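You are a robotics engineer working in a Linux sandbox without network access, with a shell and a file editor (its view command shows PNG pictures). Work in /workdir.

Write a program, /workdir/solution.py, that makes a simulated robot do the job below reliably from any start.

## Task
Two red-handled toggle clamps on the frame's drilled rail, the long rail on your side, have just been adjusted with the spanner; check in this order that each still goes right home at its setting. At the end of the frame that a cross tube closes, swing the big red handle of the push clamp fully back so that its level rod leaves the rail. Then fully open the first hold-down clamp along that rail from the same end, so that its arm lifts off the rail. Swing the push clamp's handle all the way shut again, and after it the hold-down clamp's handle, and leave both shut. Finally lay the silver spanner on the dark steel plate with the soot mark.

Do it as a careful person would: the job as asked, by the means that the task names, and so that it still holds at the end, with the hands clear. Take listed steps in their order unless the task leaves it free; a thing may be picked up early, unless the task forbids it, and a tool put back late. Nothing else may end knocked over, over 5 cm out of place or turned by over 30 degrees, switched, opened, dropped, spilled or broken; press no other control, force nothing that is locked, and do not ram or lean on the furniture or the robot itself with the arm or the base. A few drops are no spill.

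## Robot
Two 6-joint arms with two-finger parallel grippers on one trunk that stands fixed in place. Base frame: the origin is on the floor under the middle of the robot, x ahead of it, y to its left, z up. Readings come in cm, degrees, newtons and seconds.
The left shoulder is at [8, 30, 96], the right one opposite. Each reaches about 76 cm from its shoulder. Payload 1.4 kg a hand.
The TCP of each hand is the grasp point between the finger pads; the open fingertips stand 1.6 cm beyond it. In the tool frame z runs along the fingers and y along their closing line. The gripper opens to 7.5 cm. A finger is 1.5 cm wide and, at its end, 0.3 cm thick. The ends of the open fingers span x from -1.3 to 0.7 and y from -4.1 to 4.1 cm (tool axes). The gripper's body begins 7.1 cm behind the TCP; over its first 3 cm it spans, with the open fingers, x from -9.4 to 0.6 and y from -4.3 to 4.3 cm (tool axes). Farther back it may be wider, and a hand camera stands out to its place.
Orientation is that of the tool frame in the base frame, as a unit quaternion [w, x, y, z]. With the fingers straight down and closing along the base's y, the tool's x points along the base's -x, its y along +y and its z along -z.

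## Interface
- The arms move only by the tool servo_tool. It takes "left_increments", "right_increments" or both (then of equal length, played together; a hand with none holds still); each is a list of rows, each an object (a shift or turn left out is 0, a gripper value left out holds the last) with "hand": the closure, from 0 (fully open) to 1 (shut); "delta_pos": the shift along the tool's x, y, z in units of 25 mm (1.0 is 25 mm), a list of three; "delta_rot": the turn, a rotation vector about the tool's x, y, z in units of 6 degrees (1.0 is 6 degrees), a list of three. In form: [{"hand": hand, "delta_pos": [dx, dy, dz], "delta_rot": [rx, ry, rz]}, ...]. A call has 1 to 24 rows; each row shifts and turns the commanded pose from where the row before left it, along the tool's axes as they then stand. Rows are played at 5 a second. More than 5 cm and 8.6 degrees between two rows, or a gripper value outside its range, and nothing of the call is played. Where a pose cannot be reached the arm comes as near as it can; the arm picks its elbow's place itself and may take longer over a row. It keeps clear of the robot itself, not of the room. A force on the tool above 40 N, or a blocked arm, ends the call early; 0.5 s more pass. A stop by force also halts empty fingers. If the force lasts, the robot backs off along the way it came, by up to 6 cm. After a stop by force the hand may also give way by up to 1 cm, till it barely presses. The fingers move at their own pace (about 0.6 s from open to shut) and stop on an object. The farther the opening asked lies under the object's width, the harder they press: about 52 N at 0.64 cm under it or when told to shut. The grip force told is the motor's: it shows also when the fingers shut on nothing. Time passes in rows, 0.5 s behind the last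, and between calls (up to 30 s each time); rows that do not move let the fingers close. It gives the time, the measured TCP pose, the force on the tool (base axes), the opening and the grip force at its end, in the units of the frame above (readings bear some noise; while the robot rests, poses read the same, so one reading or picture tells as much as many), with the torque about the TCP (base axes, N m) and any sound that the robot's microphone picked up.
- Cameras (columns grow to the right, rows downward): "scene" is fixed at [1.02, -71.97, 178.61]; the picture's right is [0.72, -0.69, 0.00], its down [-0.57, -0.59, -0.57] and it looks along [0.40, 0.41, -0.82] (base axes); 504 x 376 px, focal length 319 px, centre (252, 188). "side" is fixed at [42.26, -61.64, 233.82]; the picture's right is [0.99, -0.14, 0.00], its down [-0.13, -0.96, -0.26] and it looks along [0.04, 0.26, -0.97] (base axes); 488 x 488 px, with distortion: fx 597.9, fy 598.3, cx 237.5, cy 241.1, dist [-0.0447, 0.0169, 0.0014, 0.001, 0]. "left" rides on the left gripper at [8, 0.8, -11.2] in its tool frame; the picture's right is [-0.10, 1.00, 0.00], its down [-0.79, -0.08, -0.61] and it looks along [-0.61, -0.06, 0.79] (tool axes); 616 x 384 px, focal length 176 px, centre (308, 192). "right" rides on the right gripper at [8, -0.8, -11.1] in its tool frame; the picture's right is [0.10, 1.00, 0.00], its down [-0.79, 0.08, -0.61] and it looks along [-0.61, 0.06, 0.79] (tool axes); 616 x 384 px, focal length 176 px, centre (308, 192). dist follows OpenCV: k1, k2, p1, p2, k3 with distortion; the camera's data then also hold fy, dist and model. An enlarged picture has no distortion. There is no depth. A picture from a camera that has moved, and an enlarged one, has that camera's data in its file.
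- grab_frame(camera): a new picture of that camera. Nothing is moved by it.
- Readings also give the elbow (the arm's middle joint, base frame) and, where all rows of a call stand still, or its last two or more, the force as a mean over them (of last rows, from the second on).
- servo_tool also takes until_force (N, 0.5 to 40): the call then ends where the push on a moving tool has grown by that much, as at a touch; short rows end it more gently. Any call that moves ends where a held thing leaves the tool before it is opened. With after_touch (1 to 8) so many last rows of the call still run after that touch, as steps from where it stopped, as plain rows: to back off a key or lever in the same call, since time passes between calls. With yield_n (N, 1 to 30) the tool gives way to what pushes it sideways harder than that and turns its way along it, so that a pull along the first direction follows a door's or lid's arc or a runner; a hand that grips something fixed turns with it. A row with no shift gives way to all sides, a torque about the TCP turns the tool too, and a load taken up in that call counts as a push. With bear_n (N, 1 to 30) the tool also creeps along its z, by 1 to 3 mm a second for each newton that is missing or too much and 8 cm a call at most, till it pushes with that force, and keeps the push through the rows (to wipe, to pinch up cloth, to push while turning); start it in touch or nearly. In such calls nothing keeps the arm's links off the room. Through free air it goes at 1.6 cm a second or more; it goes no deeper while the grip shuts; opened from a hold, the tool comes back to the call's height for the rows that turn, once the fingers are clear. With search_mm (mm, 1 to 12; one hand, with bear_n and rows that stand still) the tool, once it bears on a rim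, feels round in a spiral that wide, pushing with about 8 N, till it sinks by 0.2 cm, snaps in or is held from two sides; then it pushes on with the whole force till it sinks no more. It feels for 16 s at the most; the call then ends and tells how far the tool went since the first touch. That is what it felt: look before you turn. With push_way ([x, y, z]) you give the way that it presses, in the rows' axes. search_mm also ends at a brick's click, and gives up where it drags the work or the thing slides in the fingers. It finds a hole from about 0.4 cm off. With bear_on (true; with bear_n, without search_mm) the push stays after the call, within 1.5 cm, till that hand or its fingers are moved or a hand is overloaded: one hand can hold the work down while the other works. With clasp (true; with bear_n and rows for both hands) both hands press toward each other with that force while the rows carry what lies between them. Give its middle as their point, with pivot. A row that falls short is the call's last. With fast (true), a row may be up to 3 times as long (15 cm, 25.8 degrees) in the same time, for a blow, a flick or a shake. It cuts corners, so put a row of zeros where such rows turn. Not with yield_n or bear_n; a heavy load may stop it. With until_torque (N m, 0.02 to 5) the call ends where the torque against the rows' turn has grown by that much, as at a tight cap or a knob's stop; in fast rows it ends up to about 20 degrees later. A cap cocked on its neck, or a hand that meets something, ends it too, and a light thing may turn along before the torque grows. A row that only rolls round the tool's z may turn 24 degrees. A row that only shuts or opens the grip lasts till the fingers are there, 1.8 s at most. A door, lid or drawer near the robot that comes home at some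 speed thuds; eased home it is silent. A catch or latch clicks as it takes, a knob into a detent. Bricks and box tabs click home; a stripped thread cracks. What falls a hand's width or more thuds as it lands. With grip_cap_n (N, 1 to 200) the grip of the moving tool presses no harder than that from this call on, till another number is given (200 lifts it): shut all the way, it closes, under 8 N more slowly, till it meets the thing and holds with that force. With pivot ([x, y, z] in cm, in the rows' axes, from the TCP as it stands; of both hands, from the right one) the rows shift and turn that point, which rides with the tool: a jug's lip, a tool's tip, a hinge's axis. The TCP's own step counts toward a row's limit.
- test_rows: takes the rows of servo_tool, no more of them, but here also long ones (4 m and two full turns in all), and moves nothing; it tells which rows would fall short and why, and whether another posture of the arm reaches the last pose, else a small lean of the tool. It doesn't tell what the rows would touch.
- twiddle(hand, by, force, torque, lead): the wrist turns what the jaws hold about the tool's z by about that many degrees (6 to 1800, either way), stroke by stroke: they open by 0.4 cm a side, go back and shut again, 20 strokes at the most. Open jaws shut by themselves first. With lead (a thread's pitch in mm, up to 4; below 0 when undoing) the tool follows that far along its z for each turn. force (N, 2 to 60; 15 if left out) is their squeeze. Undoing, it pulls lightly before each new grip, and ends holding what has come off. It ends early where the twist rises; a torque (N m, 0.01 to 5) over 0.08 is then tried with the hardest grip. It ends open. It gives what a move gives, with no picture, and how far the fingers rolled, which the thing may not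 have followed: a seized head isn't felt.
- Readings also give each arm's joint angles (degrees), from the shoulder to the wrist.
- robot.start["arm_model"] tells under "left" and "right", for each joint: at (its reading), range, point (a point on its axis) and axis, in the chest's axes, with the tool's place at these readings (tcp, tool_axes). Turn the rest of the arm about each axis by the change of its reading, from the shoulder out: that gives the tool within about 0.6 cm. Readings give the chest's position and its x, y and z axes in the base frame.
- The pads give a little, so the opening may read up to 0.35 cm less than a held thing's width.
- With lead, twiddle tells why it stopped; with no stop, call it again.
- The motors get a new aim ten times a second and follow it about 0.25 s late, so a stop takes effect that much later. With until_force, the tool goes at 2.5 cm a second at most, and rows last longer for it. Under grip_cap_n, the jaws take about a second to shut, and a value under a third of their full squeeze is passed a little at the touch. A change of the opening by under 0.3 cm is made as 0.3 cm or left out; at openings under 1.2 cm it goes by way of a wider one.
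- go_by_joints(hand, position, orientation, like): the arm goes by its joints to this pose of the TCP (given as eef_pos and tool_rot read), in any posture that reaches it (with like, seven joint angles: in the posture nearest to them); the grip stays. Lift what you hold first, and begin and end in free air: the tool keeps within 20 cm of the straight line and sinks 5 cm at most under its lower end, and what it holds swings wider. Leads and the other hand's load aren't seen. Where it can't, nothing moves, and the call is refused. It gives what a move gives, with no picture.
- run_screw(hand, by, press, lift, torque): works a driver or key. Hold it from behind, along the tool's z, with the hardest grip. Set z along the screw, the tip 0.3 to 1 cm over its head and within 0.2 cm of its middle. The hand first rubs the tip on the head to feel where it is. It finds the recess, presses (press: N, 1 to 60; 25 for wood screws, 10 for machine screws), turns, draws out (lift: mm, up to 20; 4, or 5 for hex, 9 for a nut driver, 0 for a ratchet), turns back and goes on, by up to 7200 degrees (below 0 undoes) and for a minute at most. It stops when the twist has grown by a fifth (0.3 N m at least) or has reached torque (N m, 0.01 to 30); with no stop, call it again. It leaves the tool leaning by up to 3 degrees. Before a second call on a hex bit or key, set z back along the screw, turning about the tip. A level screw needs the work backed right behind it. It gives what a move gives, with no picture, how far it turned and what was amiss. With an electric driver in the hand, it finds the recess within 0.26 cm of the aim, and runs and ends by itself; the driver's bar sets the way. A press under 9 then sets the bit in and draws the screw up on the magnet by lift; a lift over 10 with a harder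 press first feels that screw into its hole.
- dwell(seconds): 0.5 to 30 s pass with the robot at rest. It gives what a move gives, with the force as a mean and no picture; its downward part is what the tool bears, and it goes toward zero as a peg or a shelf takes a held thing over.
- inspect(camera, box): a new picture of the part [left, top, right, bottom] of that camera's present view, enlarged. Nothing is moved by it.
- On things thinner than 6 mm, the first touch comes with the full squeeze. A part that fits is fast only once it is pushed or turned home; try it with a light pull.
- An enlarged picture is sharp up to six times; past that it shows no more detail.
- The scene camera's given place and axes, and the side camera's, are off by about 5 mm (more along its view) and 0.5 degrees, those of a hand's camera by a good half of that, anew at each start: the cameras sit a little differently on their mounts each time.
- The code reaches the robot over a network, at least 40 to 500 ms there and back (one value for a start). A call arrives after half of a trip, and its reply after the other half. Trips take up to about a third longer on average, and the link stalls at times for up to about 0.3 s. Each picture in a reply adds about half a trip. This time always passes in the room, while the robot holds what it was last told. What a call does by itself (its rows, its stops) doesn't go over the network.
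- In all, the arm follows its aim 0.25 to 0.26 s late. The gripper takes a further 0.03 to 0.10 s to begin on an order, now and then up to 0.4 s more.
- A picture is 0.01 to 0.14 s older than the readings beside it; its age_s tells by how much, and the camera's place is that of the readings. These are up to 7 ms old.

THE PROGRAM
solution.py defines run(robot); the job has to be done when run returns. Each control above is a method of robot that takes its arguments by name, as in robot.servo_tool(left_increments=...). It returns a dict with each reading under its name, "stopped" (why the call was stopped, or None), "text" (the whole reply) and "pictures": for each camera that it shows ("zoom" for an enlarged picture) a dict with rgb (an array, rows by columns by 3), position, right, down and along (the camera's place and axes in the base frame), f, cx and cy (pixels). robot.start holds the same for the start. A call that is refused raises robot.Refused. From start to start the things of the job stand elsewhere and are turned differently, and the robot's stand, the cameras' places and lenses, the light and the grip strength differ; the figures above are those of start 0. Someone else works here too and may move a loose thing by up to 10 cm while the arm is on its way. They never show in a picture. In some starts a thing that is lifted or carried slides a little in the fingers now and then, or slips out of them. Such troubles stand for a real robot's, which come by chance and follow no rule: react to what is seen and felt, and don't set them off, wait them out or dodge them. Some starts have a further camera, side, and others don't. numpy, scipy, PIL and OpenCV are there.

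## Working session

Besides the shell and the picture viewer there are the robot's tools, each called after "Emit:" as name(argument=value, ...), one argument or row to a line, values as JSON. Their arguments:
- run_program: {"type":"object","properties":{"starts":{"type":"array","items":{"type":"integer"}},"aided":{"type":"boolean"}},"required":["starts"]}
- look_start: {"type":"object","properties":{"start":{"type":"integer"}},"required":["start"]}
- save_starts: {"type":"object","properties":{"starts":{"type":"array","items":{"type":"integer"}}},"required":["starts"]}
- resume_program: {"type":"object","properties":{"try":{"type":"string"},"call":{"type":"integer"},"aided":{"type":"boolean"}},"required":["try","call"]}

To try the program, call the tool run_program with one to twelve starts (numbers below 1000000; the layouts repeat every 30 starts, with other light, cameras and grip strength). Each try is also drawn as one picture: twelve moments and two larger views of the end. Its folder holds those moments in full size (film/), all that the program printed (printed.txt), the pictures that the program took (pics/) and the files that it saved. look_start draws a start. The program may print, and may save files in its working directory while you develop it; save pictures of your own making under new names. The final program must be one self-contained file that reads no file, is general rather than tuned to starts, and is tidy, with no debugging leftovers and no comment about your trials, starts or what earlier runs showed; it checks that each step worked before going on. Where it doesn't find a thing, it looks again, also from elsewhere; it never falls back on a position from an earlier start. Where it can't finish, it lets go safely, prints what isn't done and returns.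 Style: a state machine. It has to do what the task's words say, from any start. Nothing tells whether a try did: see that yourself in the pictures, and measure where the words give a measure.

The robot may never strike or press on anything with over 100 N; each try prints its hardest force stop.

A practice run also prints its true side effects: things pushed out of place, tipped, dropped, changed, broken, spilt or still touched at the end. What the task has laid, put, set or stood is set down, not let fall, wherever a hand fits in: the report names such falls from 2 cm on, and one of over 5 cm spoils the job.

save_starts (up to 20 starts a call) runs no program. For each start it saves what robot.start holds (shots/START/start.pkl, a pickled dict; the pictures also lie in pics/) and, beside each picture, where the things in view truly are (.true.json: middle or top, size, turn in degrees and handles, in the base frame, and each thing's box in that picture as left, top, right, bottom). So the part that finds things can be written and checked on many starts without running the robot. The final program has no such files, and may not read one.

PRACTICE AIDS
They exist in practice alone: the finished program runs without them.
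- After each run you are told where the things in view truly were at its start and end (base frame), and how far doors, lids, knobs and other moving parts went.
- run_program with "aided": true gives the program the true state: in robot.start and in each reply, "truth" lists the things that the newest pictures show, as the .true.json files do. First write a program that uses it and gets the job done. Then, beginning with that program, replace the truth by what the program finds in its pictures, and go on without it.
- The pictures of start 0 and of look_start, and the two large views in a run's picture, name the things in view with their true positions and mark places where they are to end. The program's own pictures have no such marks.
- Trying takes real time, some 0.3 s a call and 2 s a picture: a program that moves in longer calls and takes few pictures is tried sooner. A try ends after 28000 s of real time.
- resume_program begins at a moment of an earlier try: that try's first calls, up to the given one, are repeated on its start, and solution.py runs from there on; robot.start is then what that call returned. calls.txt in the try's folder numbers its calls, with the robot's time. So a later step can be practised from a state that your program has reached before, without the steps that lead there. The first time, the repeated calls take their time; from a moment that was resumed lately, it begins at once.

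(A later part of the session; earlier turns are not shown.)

Emit:
run_program(
  starts=[30005,33021,36026,39025,42000,45001,48003,51008],
)

```text
start 30005: the program ran to its end; ended at 401 s after 279 calls; force stops 0; side effects: none; picture: runs/028_start30005/film.png
truly, at the start (base frame, cm): near push clamp middle [62.4, 9.3, 95.4], turned to -0.0 degrees (shut 0.0, open 115.0); drilled rail near clamp middle [43.0, 29.5, 96.2], turned to -0.0 degrees (shut 0.0, open 62.0); spanner middle [58.3, -22.3, 76.5], turned -119.0 degrees; wide test plate middle [75.0, -8.8, 76.2], turned 138.0 degrees; tape measure middle [39.6, -42.4, 79.3], turned 75.0 degrees; drilled rail near clamp bar middle [49.3, 35.7, 96.2], turned to 0.0 degrees (shut 0.0, open 90.0); anti-spatter spray trigger middle [33.8, -48.1, 94.0], turned to -0.0 degrees (shut 0.0, open 20.0); degreaser spray trigger middle [47.1, -49.8, 94.0], turned to -0.0 degrees (shut 0.0, open 20.0); anti-spatter spray middle [32.5, -50.9, 87.2], turned -115.0 degrees; degreaser spray middle [44.9, -52.0, 87.2], turned -135.0 degrees; near push clamp plunger middle [64.3, 11.2, 91.2], slid to 0.04 (shut 0.0, open 3.0); rubber mallet middle [65.8, -41.7, 78.9], turned 45.0 degrees; end tube clamp middle [70.1, 33.1, 96.2], turned to -0.0 degrees (shut 0.0, open 62.0); shop rag middle [53.0, -63.9, 76.3], its own corners [[53.5, -74.7, 76.3], [63.3, -63.6, 76.3], [52.5, -53.6, 76.6], [42.7, -64.6, 76.3]], 100% lying open; end tube clamp bar middle [76.4, 26.9, 96.2], turned to 0.0 degrees (shut 0.0, open 90.0); paint marker middle [73.5, -48.1, 76.9], turned 55.0 degrees
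truly, at the end (base frame, cm): near push clamp middle [62.4, 9.3, 95.4], turned to -0.0 degrees (shut 0.0, open 115.0); drilled rail near clamp middle [43.0, 29.5, 96.2], turned to -0.0 degrees (shut 0.0, open 62.0); spanner middle [73.3, -9.4, 76.8], turned -170.0 degrees; wide test plate middle [75.0, -8.8, 76.2], turned 138.0 degrees; anti-spatter spray trigger middle [33.8, -48.1, 94.0], turned to -0.0 degrees (shut 0.0, open 20.0); degreaser spray trigger middle [47.1, -49.8, 94.0], turned to -0.0 degrees (shut 0.0, open 20.0); drilled rail near clamp bar middle [49.3, 35.7, 96.2], turned to 0.0 degrees (shut 0.0, open 90.0); anti-spatter spray middle [32.5, -50.9, 87.2], turned -115.0 degrees; degreaser spray middle [44.9, -52.0, 87.2], turned -135.0 degrees; drilled steel rail middle [18.4, 68.7, 91.0], turned 45.0 degrees; tape measure middle [39.6, -42.4, 79.3], turned 75.0 degrees; part-welded steel frame middle [28.0, 78.2, 91.0], turned 45.0 degrees; plain rail near clamp bar middle [68.7, 55.0, 96.2], turned to 0.0 degrees (shut 0.0, open 90.0)
truly, parts that move: near push clamp turns from 0 (shut) to 115 (open) degrees: -0 at the start, -0 to 115 on the way, -0 at the end; drilled rail near clamp turns from 0 (shut) to 62 (open) degrees: -0 at the start, -0 to 62 on the way, -0 at the end; drilled rail near clamp bar turns from 0 (shut) to 90 (open) degrees: 0 at the start, 0 to 90 on the way, 0 at the end; anti-spatter spray trigger turns from 0 (shut) to 20 (open) degrees: -0 at the start, -0 to -0 on the way, -0 at the end; degreaser spray trigger turns from 0 (shut) to 20 (open) degrees: -0 at the start, -0 to -0 on the way, -0 at the end; near push clamp plunger slides from 0 (shut) to 30 (open) mm: 0.4 at the start, 0.4 to 30 on the way, 0.4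 at the end; end tube clamp turns from 0 (shut) to 62 (open) degrees: -0 at the start, -0 to -0 on the way, -0 at the end; end tube clamp bar turns from 0 (shut) to 90 (open) degrees: 0 at the start, 0 to 0 on the way, 0 at the end
Both clamps were opened fully and are shut again; the spanner lies on the plate.

start 33021: the program ran to its end; ended at 487 s after 291 calls; force stops 0; side effects: none; picture: runs/028_start33021/film.png
truly, at the start (base frame, cm): near push clamp middle [69.5, 9.3, 95.4], turned to -0.0 degrees (shut 0.0, open 115.0); drilled rail near clamp middle [50.1, 29.5, 96.2], turned to -0.0 degrees (shut 0.0, open 62.0); spanner middle [53.9, -34.8, 76.3], turned -14.0 degrees; wide test plate middle [73.3, -19.9, 76.2], turned 127.0 degrees; tape measure middle [46.7, -42.4, 79.3], turned 75.0 degrees; far push clamp middle [32.4, 46.3, 95.4], turned to -0.0 degrees (shut 0.0, open 115.0); far push clamp plunger middle [34.4, 48.2, 91.2], slid to 0.04 (shut 0.0, open 3.0); anti-spatter spray trigger middle [40.9, -48.1, 94.0], turned to -0.0 degrees (shut 0.0, open 20.0); anti-spatter spray middle [39.6, -50.9, 87.2], turned -115.0 degrees; degreaser spray trigger middle [54.1, -49.8, 94.0], turned to -0.0 degrees (shut 0.0, open 20.0); degreaser spray middle [52.0, -52.0, 87.2], turned -135.0 degrees; drilled rail near clamp bar middle [56.4, 35.7, 96.2], turned to 0.0 degrees (shut 0.0, open 90.0); plain cross tube middle [48.6, 62.5, 91.0], turned 45.0 degrees; cross tube clamp bar middle [47.2, 64.2, 96.2], turned to 0.0 degrees (shut 0.0, open 90.0); drilled steel rail middle [25.5, 68.7, 91.0], turned 45.0 degrees; drilled rail far clamp middle [14.6, 65.0, 96.2], turned to -0.0 degrees (shut 0.0, open 62.0)
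truly, at the end (base frame, cm): near push clamp middle [69.5, 9.3, 95.4], turned to -0.0 degrees (shut 0.0, open 115.0); drilled rail near clamp middle [50.1, 29.5, 96.2], turned to -0.0 degrees (shut 0.0, open 62.0); spanner middle [74.3, -19.7, 76.7], turned -4.0 degrees; wide test plate middle [73.3, -19.9, 76.2], turned 127.0 degrees; far push clamp middle [32.4, 46.3, 95.4], turned to -0.0 degrees (shut 0.0, open 115.0); far push clamp plunger middle [34.4, 48.2, 91.2], slid to 0.04 (shut 0.0, open 3.0); anti-spatter spray trigger middle [40.9, -48.1, 94.0], turned to -0.0 degrees (shut 0.0, open 20.0); drilled rail far clamp middle [14.6, 65.0, 96.2], turned to -0.0 degrees (shut 0.0, open 62.0); cross tube clamp bar middle [47.2, 64.2, 96.2], turned to 0.0 degrees (shut 0.0, open 90.0); drilled rail near clamp bar middle [56.4, 35.7, 96.2], turned to 0.0 degrees (shut 0.0, open 90.0); drilled rail far clamp bar middle [21.0, 71.4, 96.7], turned to 0.0 degrees (shut 0.0, open 90.0); cross tube clamp middle [41.0, 70.4, 96.2], turned to -0.0 degrees (shut 0.0, open 62.0); drilled steel rail middle [25.5, 68.7, 91.0], turned 45.0 degrees; plain cross tube middle [48.6, 62.5, 91.0], turned 45.0 degrees; degreaser spray trigger middle [54.1, -49.8, 94.0], turned to -0.0 degrees (shut 0.0, open 20.0); anti-spatter spray middle [39.6, -50.9, 87.2], turned -115.0 degrees
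truly, parts that move: near push clamp turns from 0 (shut) to 115 (open) degrees: -0 at the start, -0 to 115 on the way, -0 at the end; drilled rail near clamp turns from 0 (shut) to 62 (open) degrees: -0 at the start, -0 to 62 on the way, -0 at the end; far push clamp turns from 0 (shut) to 115 (open) degrees: -0 at the start, -0 to -0 on the way, -0 at the end; far push clamp plunger slides from 0 (shut) to 30 (open) mm: 0.4 at the start, 0.4 to 0.4 on the way, 0.4 at the end; anti-spatter spray trigger turns from 0 (shut) to 20 (open) degrees: -0 at the start, -0 to -0 on the way, -0 at the end; degreaser spray trigger turns from 0 (shut) to 20 (open) degrees: -0 at the start, -0 to -0 on the way, -0 at the end; drilled rail near clamp bar turns from 0 (shut) to 90 (open) degrees: 0 at the start, -0.1 to 90 on the way, 0 at the end; cross tube clamp bar turns from 0 (shut) to 90 (open) degrees: 0 at the start, 0 to 0 on the way, 0 at the end
Both clamps were opened fully and are shut again; the spanner lies on the plate.

start 36026: the program ran to its end; ended at 512 s after 290 calls; force stops 0; side effects: none; picture: runs/028_start36026/film.png
truly, at the start (base frame, cm): near push clamp middle [69.5, 9.3, 95.4], turned to -0.0 degrees (shut 0.0, open 115.0); drilled rail near clamp middle [50.1, 29.5, 96.2], turned to -0.0 degrees (shut 0.0, open 62.0); spanner middle [53.7, -35.7, 76.4], turned 127.0 degrees; wide test plate middle [75.0, -13.3, 76.2], turned -135.0 degrees; tape measure middle [46.7, -42.4, 79.3], turned 75.0 degrees; far push clamp middle [32.4, 46.3, 95.4], turned to -0.0 degrees (shut 0.0, open 115.0); far push clamp plunger middle [34.4, 48.2, 91.2], slid to 0.04 (shut 0.0, open 3.0); anti-spatter spray trigger middle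 [40.9, -48.1, 94.0], turned to -0.0 degrees (shut 0.0, open 20.0); anti-spatter spray middle [39.6, -50.9, 87.2], turned -115.0 degrees; degreaser spray trigger middle [54.1, -49.8, 94.0], turned to -0.0 degrees (shut 0.0, open 20.0); degreaser spray middle [52.0, -52.0, 87.2], turned -135.0 degrees; drilled rail near clamp bar middle [56.4, 35.7, 96.2], turned to 0.0 degrees (shut 0.0, open 90.0); plain cross tube middle [48.6, 62.5, 91.0], turned 45.0 degrees; cross tube clamp bar middle [47.2, 64.2, 96.2], turned to 0.0 degrees (shut 0.0, open 90.0); drilled steel rail middle [25.5, 68.7, 91.0], turned 45.0 degrees; drilled rail far clamp middle [14.6, 65.0, 96.2], turned to -0.0 degrees (shut 0.0, open 62.0)
truly, at the end (base frame, cm): near push clamp middle [69.5, 9.3, 95.4], turned to -0.0 degrees (shut 0.0, open 115.0); drilled rail near clamp middle [50.1, 29.5, 96.2], turned to -0.0 degrees (shut 0.0, open 62.0); spanner middle [74.7, -13.7, 76.8], turned -155.0 degrees; wide test plate middle [74.9, -13.3, 76.2], turned -135.0 degrees; far push clamp middle [32.4, 46.3, 95.4], turned to -0.0 degrees (shut 0.0, open 115.0); far push clamp plunger middle [34.4, 48.2, 91.2], slid to 0.04 (shut 0.0, open 3.0); anti-spatter spray trigger middle [40.9, -48.1, 94.0], turned to -0.0 degrees (shut 0.0, open 20.0); drilled rail far clamp middle [14.6, 65.0, 96.2], turned to -0.0 degrees (shut 0.0, open 62.0); cross tube clamp bar middle [47.2, 64.2, 96.2], turned to 0.0 degrees (shut 0.0, open 90.0); drilled rail near clamp bar middle [56.4, 35.7, 96.2], turned to 0.0 degrees (shut 0.0, open 90.0); degreaser spray trigger middle [54.1, -49.8, 94.0], turned to -0.0 degrees (shut 0.0, open 20.0); cross tube clamp middle [41.0, 70.4, 96.2], turned to -0.0 degrees (shut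 0.0, open 62.0); drilled rail far clamp bar middle [21.0, 71.4, 96.7], turned to 0.0 degrees (shut 0.0, open 90.0); drilled steel rail middle [25.5, 68.7, 91.0], turned 45.0 degrees; plain cross tube middle [48.6, 62.5, 91.0], turned 45.0 degrees; anti-spatter spray middle [39.6, -50.9, 87.2], turned -115.0 degrees
truly, parts that move: near push clamp turns from 0 (shut) to 115 (open) degrees: -0 at the start, -0 to 115 on the way, -0 at the end; drilled rail near clamp turns from 0 (shut) to 62 (open) degrees: -0 at the start, -0 to 62 on the way, -0 at the end; far push clamp turns from 0 (shut) to 115 (open) degrees: -0 at the start, -0 to -0 on the way, -0 at the end; far push clamp plunger slides from 0 (shut) to 30 (open) mm: 0.4 at the start, 0.4 to 0.4 on the way, 0.4 at the end; anti-spatter spray trigger turns from 0 (shut) to 20 (open) degrees: -0 at the start, -0 to -0 on the way, -0 at the end; degreaser spray trigger turns from 0 (shut) to 20 (open) degrees: -0 at the start, -0 to -0 on the way, -0 at the end; drilled rail near clamp bar turns from 0 (shut) to 90 (open) degrees: 0 at the start, -0.1 to 90 on the way, 0 at the end; cross tube clamp bar turns from 0 (shut) to 90 (open) degrees: 0 at the start, 0 to 0 on the way, 0 at the end
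Both clamps were opened fully and are shut again; the spanner lies on the plate.

start 39025: the program ran to its end; ended at 355 s after 246 calls; force stops 0; side effects: none; picture: runs/028_start39025/film.png
truly, at the start (base frame, cm): near push clamp middle [55.7, -22.6, 95.4], turned to -0.0 degrees (shut 0.0, open 115.0); drilled rail near clamp middle [56.3, 5.4, 96.2], turned to -0.0 degrees (shut 0.0, open 62.0); spanner middle [19.0, -42.7, 76.5], turned 122.0 degrees; wide test plate middle [39.2, -46.1, 76.2], turned 36.0 degrees; tape measure middle [2.5, -45.5, 79.3], turned -6.0 degrees; degreaser spray trigger middle [3.1, -53.5, 94.0], turned to -0.0 degrees (shut 0.0, open 20.0); rubber mallet middle [22.0, -61.0, 78.9], turned 0.0 degrees; far push clamp middle [55.7, 29.8, 95.4], turned to -0.0 degrees (shut 0.0, open 115.0); anti-spatter spray trigger middle [-4.9, -45.7, 94.0], turned to -0.0 degrees (shut 0.0, open 20.0); degreaser spray middle [0.0, -53.5, 87.2], turned 180.0 degrees; far push clamp plunger middle [58.4, 29.8, 91.2], slid to 0.04 (shut 0.0, open 3.0); near push clamp plunger middle [58.4, -22.6, 91.2], slid to 0.04 (shut 0.0, open 3.0); anti-spatter spray middle [-8.0, -45.6, 87.2], turned 178.0 degrees; long flat bar middle [49.0, -61.0, 76.3], turned -3.0 degrees; paint marker middle [23.0, -71.0, 76.9], turned 10.0 degrees; drilled rail far clamp middle [56.3, 55.6, 96.2], turned to -0.0 degrees (shut 0.0, open 62.0)
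truly, at the end (base frame, cm): near push clamp middle [55.7, -22.6, 95.4], turned to -0.0 degrees (shut 0.0, open 115.0); drilled rail near clamp middle [56.3, 5.4, 96.2], turned to -0.0 degrees (shut 0.0, open 62.0); spanner middle [39.1, -46.0, 76.7], turned -152.0 degrees; wide test plate middle [39.1, -45.9, 76.2], turned 37.0 degrees; drilled rail far clamp middle [56.3, 55.6, 96.2], turned to -0.0 degrees (shut 0.0, open 62.0); far push clamp middle [55.7, 29.8, 95.4], turned to -0.0 degrees (shut 0.0, open 115.0); near push clamp plunger middle [58.4, -22.6, 91.2], slid to 0.04 (shut 0.0, open 3.0); far push clamp plunger middle [58.4, 29.8, 91.2], slid to 0.04 (shut 0.0, open 3.0); drilled rail far clamp bar middle [65.4, 55.6, 96.7], turned to 0.0 degrees (shut 0.0, open 90.0); degreaser spray trigger middle [3.1, -53.5, 94.0], turned to -0.0 degrees (shut 0.0, open 20.0); drilled steel rail middle [66.6, 50.6, 91.0], turned 0.0 degrees
truly, parts that move: near push clamp turns from 0 (shut) to 115 (open) degrees: -0 at the start, -0 to 115 on the way, -0 at the end; drilled rail near clamp turns from 0 (shut) to 62 (open) degrees: -0 at the start, -0 to 62 on the way, -0 at the end; degreaser spray trigger turns from 0 (shut) to 20 (open) degrees: -0 at the start, -0 to -0 on the way, -0 at the end; far push clamp turns from 0 (shut) to 115 (open) degrees: -0 at the start, -0 to -0 on the way, -0 at the end; anti-spatter spray trigger turns from 0 (shut) to 20 (open) degrees: -0 at the start, -0 to -0 on the way, -0 at the end; far push clamp plunger slides from 0 (shut) to 30 (open) mm: 0.4 at the start, 0.4 to 0.4 on the way, 0.4 at the end; near push clamp plunger slides from 0 (shut) to 30 (open) mm: 0.4 at the start, 0.4 to 30 on the way, 0.4 at the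 end; drilled rail far clamp turns from 0 (shut) to 62 (open) degrees: -0 at the start, -0 to -0 on the way, -0 at the end
Both clamps were opened fully and are shut again; the spanner lies on the plate.

start 42000: the program ran to its end; ended at 454 s after 262 calls; force stops 0; side effects: none; picture: runs/028_start42000/film.png
truly, at the start (base frame, cm): near push clamp middle [65.7, -32.6, 95.4], turned to -0.0 degrees (shut 0.0, open 115.0); drilled rail near clamp middle [66.3, -4.6, 96.2], turned to -0.0 degrees (shut 0.0, open 62.0); spanner middle [22.7, -53.3, 76.4], turned 79.0 degrees; wide test plate middle [67.5, -46.3, 76.2], turned -32.0 degrees; far push clamp middle [65.7, 19.8, 95.4], turned to -0.0 degrees (shut 0.0, open 115.0); near push clamp plunger middle [68.4, -32.6, 91.2], slid to 0.04 (shut 0.0, open 3.0); far push clamp plunger middle [68.4, 19.8, 91.2], slid to 0.04 (shut 0.0, open 3.0); drilled rail far clamp middle [66.3, 45.6, 96.2], turned to -0.0 degrees (shut 0.0, open 62.0); tape measure middle [13.0, -53.0, 79.3], turned 30.0 degrees; drilled steel rail middle [76.6, 40.5, 91.0], turned 0.0 degrees; drilled rail far clamp bar middle [75.4, 45.6, 96.7], turned to 0.0 degrees (shut 0.0, open 90.0); rubber mallet middle [32.0, -71.0, 78.9], turned 0.0 degrees; drilled rail near clamp bar middle [75.1, -4.6, 96.2], turned to 0.0 degrees (shut 0.0, open 90.0)
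truly, at the end (base frame, cm): near push clamp middle [65.7, -32.6, 95.4], turned to -0.0 degrees (shut 0.0, open 115.0); drilled rail near clamp middle [66.3, -4.6, 96.2], turned to -0.0 degrees (shut 0.0, open 62.0); spanner middle [66.5, -47.0, 76.8], turned 147.0 degrees; wide test plate middle [67.5, -46.3, 76.2], turned -32.0 degrees; anti-spatter spray middle [2.0, -54.0, 87.2], turned -160.0 degrees; degreaser spray middle [10.0, -63.5, 87.2], turned -180.0 degrees; tape measure middle [13.0, -53.0, 79.3], turned 30.0 degrees; drilled rail far clamp middle [66.3, 45.6, 96.2], turned to -0.0 degrees (shut 0.0, open 62.0); shop rag middle [7.2, -77.7, 76.3], its own corners [[0.0, -85.7, 76.3], [14.8, -84.8, 76.3], [14.2, -70.1, 76.6], [-0.5, -70.9, 76.3]], 100% lying open
truly, parts that move: near push clamp turns from 0 (shut) to 115 (open) degrees: -0 at the start, -0 to 115 on the way, -0 at the end; drilled rail near clamp turns from 0 (shut) to 62 (open) degrees: -0 at the start, -0 to 62 on the way, -0 at the end; far push clamp turns from 0 (shut) to 115 (open) degrees: -0 at the start, -0 to -0 on the way, -0 at the end; near push clamp plunger slides from 0 (shut) to 30 (open) mm: 0.4 at the start, 0.4 to 30 on the way, 0.4 at the end; far push clamp plunger slides from 0 (shut) to 30 (open) mm: 0.4 at the start, 0.4 to 0.4 on the way, 0.4 at the end; drilled rail far clamp turns from 0 (shut) to 62 (open) degrees: -0 at the start, -0 to -0 on the way, -0 at the end; drilled rail far clamp bar turns from 0 (shut) to 90 (open) degrees: 0 at the start, 0 to 0 on the way, 0 at the end; drilled rail near clamp bar turns from 0 (shut) to 90 (open) degrees: 0 at the start, 0 to 90 on the way, 0 at the end
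Both clamps were opened fully and are shut again; the spanner lies on the plate.

start 45001: the program ran to its end; ended at 440 s after 248 calls; force stops 0; side effects: none; picture: runs/028_start45001/film.png
truly, at the start (base frame, cm): near push clamp middle [65.7, -27.6, 95.4], turned to -0.0 degrees (shut 0.0, open 115.0); drilled rail near clamp middle [66.3, 0.4, 96.2], turned to -0.0 degrees (shut 0.0, open 62.0); spanner middle [45.3, -43.8, 76.5], turned 4.0 degrees; wide test plate middle [69.8, -49.4, 76.2], turned -101.0 degrees; far push clamp middle [65.7, 24.8, 95.4], turned to -0.0 degrees (shut 0.0, open 115.0); near push clamp plunger middle [68.4, -27.6, 91.2], slid to 0.04 (shut 0.0, open 3.0); far push clamp plunger middle [68.4, 24.8, 91.2], slid to 0.04 (shut 0.0, open 3.0); tape measure middle [13.0, -48.0, 79.3], turned 30.0 degrees; rubber mallet middle [32.0, -66.0, 78.9], turned 0.0 degrees; degreaser spray trigger middle [13.1, -58.5, 94.0], turned to -0.0 degrees (shut 0.0, open 20.0); anti-spatter spray trigger middle [4.9, -48.0, 94.0], turned to -0.0 degrees (shut 0.0, open 20.0); drilled steel rail middle [76.6, 45.5, 91.0], turned 0.0 degrees; degreaser spray middle [10.0, -58.5, 87.2], turned -180.0 degrees; long flat bar middle [59.0, -66.0, 76.3], turned -3.0 degrees; anti-spatter spray middle [2.0, -49.0, 87.2], turned -160.0 degrees
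truly, at the end (base frame, cm): near push clamp middle [65.7, -27.6, 95.4], turned to -0.0 degrees (shut 0.0, open 115.0); drilled rail near clamp middle [66.3, 0.4, 96.2], turned to -0.0 degrees (shut 0.0, open 62.0); spanner middle [70.3, -49.6, 76.7], turned 1.0 degrees; wide test plate middle [69.8, -49.4, 76.2], turned -101.0 degrees; anti-spatter spray trigger middle [4.9, -48.0, 94.0], turned to -0.0 degrees (shut 0.0, open 20.0); drilled rail far clamp middle [66.3, 50.6, 96.2], turned to -0.0 degrees (shut 0.0, open 62.0); degreaser spray trigger middle [13.1, -58.5, 94.0], turned to -0.0 degrees (shut 0.0, open 20.0); near push clamp plunger middle [68.4, -27.6, 91.2], slid to 0.04 (shut 0.0, open 3.0); far push clamp middle [65.7, 24.8, 95.4], turned to -0.0 degrees (shut 0.0, open 115.0); tape measure middle [13.0, -48.0, 79.3], turned 30.0 degrees
truly, parts that move: near push clamp turns from 0 (shut) to 115 (open) degrees: -0 at the start, -0 to 115 on the way, -0 at the end; drilled rail near clamp turns from 0 (shut) to 62 (open) degrees: -0 at the start, -0 to 62 on the way, -0 at the end; far push clamp turns from 0 (shut) to 115 (open) degrees: -0 at the start, -0 to -0 on the way, -0 at the end; near push clamp plunger slides from 0 (shut) to 30 (open) mm: 0.4 at the start, 0.4 to 30 on the way, 0.4 at the end; far push clamp plunger slides from 0 (shut) to 30 (open) mm: 0.4 at the start, 0.4 to 0.4 on the way, 0.4 at the end; degreaser spray trigger turns from 0 (shut) to 20 (open) degrees: -0 at the start, -0 to -0 on the way, -0 at the end; anti-spatter spray trigger turns from 0 (shut) to 20 (open) degrees: -0 at the start, -0 to -0 on the way, -0 at the end; drilled rail near clamp bar turns from 0 (shut) to 90 (open) degrees: 0 at the start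, 0 to 90 on the way, 0 at the end
Both clamps were opened fully and are shut again; the spanner lies on the plate.

start 48003: the program ran to its end; ended at 468 s after 302 calls; force stops 0; side effects: none; picture: runs/028_start48003/film.png
truly, at the start (base frame, cm): near push clamp middle [60.7, -27.6, 95.4], turned to -0.0 degrees (shut 0.0, open 115.0); drilled rail near clamp middle [61.3, 0.4, 96.2], turned to -0.0 degrees (shut 0.0, open 62.0); spanner middle [29.8, -47.8, 76.3], turned -66.0 degrees; wide test plate middle [57.6, -52.6, 76.2], turned -91.0 degrees; far push clamp middle [60.7, 24.8, 95.4], turned to -0.0 degrees (shut 0.0, open 115.0); near push clamp plunger middle [63.4, -27.6, 91.2], slid to 0.04 (shut 0.0, open 3.0); far push clamp plunger middle [63.4, 24.8, 91.2], slid to 0.04 (shut 0.0, open 3.0); drilled rail far clamp middle [61.3, 50.6, 96.2], turned to -0.0 degrees (shut 0.0, open 62.0); drilled steel rail middle [71.6, 45.5, 91.0], turned 0.0 degrees; tape measure middle [8.0, -48.0, 79.3], turned 30.0 degrees; rubber mallet middle [27.0, -66.0, 78.9], turned 0.0 degrees; drilled rail far clamp bar middle [70.4, 50.6, 96.7], turned to 0.0 degrees (shut 0.0, open 90.0); long flat bar middle [54.0, -66.0, 76.3], turned -3.0 degrees; degreaser spray trigger middle [8.1, -58.5, 94.0], turned to -0.0 degrees (shut 0.0, open 20.0); drilled rail near clamp bar middle [70.1, 0.4, 96.2], turned to 0.0 degrees (shut 0.0, open 90.0); anti-spatter spray trigger middle [-0.1, -48.0, 94.0], turned to -0.0 degrees (shut 0.0, open 20.0)
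truly, at the end (base frame, cm): near push clamp middle [60.7, -27.6, 95.4], turned to -0.0 degrees (shut 0.0, open 115.0); drilled rail near clamp middle [61.3, 0.4, 96.2], turned to -0.0 degrees (shut 0.0, open 62.0); spanner middle [57.5, -52.3, 76.7], turned -71.0 degrees; wide test plate middle [57.6, -52.6, 76.2], turned -90.0 degrees; drilled rail far clamp middle [61.3, 50.6, 96.2], turned to -0.0 degrees (shut 0.0, open 62.0); near push clamp plunger middle [63.4, -27.6, 91.2], slid to 0.04 (shut 0.0, open 3.0); far push clamp middle [60.7, 24.8, 95.4], turned to -0.0 degrees (shut 0.0, open 115.0); anti-spatter spray trigger middle [-0.1, -48.0, 94.0], turned to -0.0 degrees (shut 0.0, open 20.0); degreaser spray trigger middle [8.1, -58.5, 94.0], turned to -0.0 degrees (shut 0.0, open 20.0); drilled rail far clamp bar middle [70.4, 50.6, 96.7], turned to 0.0 degrees (shut 0.0, open 90.0); far push clamp plunger middle [63.4, 24.8, 91.2], slid to 0.04 (shut 0.0, open 3.0)
truly, parts that move: near push clamp turns from 0 (shut) to 115 (open) degrees: -0 at the start, -0 to 115 on the way, -0 at the end; drilled rail near clamp turns from 0 (shut) to 62 (open) degrees: -0 at the start, -0 to 62 on the way, -0 at the end; far push clamp turns from 0 (shut) to 115 (open) degrees: -0 at the start, -0 to -0 on the way, -0 at the end; near push clamp plunger slides from 0 (shut) to 30 (open) mm: 0.4 at the start, 0.4 to 30 on the way, 0.4 at the end; far push clamp plunger slides from 0 (shut) to 30 (open) mm: 0.4 at the start, 0.4 to 0.4 on the way, 0.4 at the end; drilled rail far clamp turns from 0 (shut) to 62 (open) degrees: -0 at the start, -0 to -0 on the way, -0 at the end; drilled rail far clamp bar turns from 0 (shut) to 90 (open) degrees: 0 at the start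, 0 to 0 on the way, 0 at the end; degreaser spray trigger turns from 0 (shut) to 20 (open) degrees: -0 at the start, -0 to -0 on the way, -0 at the end
Both clamps were opened fully and are shut again; the spanner lies on the plate.

start 51008: the program ran to its end; ended at 388 s after 249 calls; force stops 0; side effects: none; picture: runs/028_start51008/film.png
truly, at the start (base frame, cm): near push clamp middle [65.7, -27.6, 95.4], turned to -0.0 degrees (shut 0.0, open 115.0); drilled rail near clamp middle [66.3, 0.4, 96.2], turned to -0.0 degrees (shut 0.0, open 62.0); spanner middle [48.7, -48.6, 76.5], turned 119.0 degrees; wide test plate middle [65.2, -44.1, 76.2], turned -91.0 degrees; far push clamp middle [65.7, 24.8, 95.4], turned to -0.0 degrees (shut 0.0, open 115.0); near push clamp plunger middle [68.4, -27.6, 91.2], slid to 0.04 (shut 0.0, open 3.0); far push clamp plunger middle [68.4, 24.8, 91.2], slid to 0.04 (shut 0.0, open 3.0); tape measure middle [13.0, -48.0, 79.3], turned 30.0 degrees; drilled rail far clamp middle [66.3, 50.6, 96.2], turned to -0.0 degrees (shut 0.0, open 62.0); rubber mallet middle [32.0, -66.0, 78.9], turned 0.0 degrees; degreaser spray trigger middle [13.1, -58.5, 94.0], turned to -0.0 degrees (shut 0.0, open 20.0); anti-spatter spray trigger middle [4.9, -48.0, 94.0], turned to -0.0 degrees (shut 0.0, open 20.0); drilled steel rail middle [76.6, 45.5, 91.0], turned 0.0 degrees; drilled rail far clamp bar middle [75.4, 50.6, 96.7], turned to 0.0 degrees (shut 0.0, open 90.0); degreaser spray middle [10.0, -58.5, 87.2], turned -180.0 degrees; long flat bar middle [59.0, -66.0, 76.3], turned -3.0 degrees
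truly, at the end (base frame, cm): near push clamp middle [65.7, -27.6, 95.4], turned to -0.0 degrees (shut 0.0, open 115.0); drilled rail near clamp middle [66.3, 0.4, 96.2], turned to -0.0 degrees (shut 0.0, open 62.0); spanner middle [65.3, -44.2, 76.7], turned 140.0 degrees; wide test plate middle [65.2, -44.1, 76.2], turned -91.0 degrees; anti-spatter spray trigger middle [4.9, -48.0, 94.0], turned to -0.0 degrees (shut 0.0, open 20.0); degreaser spray trigger middle [13.1, -58.5, 94.0], turned to -0.0 degrees (shut 0.0, open 20.0); drilled rail far clamp middle [66.3, 50.6, 96.2], turned to -0.0 degrees (shut 0.0, open 62.0); near push clamp plunger middle [68.4, -27.6, 91.2], slid to 0.04 (shut 0.0, open 3.0); tape measure middle [13.0, -48.0, 79.3], turned 30.0 degrees; far push clamp middle [65.7, 24.8, 95.4], turned to -0.0 degrees (shut 0.0, open 115.0)
truly, parts that move: near push clamp turns from 0 (shut) to 115 (open) degrees: -0 at the start, -0 to 115 on the way, -0 at the end; drilled rail near clamp turns from 0 (shut) to 62 (open) degrees: -0 at the start, -0 to 62 on the way, -0 at the end; far push clamp turns from 0 (shut) to 115 (open) degrees: -0 at the start, -0 to -0 on the way, -0 at the end; near push clamp plunger slides from 0 (shut) to 30 (open) mm: 0.4 at the start, 0.4 to 30 on the way, 0.4 at the end; far push clamp plunger slides from 0 (shut) to 30 (open) mm: 0.4 at the start, 0.4 to 0.4 on the way, 0.4 at the end; drilled rail far clamp turns from 0 (shut) to 62 (open) degrees: -0 at the start, -0 to -0 on the way, -0 at the end; degreaser spray trigger turns from 0 (shut) to 20 (open) degrees: -0 at the start, -0 to -0 on the way, -0 at the end; anti-spatter spray trigger turns from 0 (shut) to 20 (open) degrees: -0 at the start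, -0 to -0 on the way, -0 at the end
Both clamps were opened fully and are shut again; the spanner lies on the plate.
```

```bash
cd /workdir; cmp solution.py dev/final_028.py && echo same; wc -l solution.py; ls; ls dev | head -80
```

```text
same
1436 solution.py
dev
pics
runs
shots
solution.py
start0
v
ba.pkl
ba.py
base.py
build.sh
cal.pkl
cal.py
cal2.py
common.py
det.pkl
e1.py
e2.py
e3.py
e4.py
e5.py
e6.py
e7.py
e8.py
ed.py
fin.py
final_026.py
final_028.py
harness.py
k.py
kin.py
lay.py
lay2.py
lib0.py
m1.py
m2.py
m3.py
pf.py
pics.py
pp.py
probe.py
red.py
shapefit.py
sm.py
src
t.py
t21.py
t5.py
t6.py
tb.py
tc.py
td.py
tf.py
tg.py
th.pkl
th.py
ti.py
tj.pkl
tj.py
tk.py
tl.py
tm.py
tm_no.npy
tm_pl.npy
tm_sp.npy
tp.py
tt.py
```

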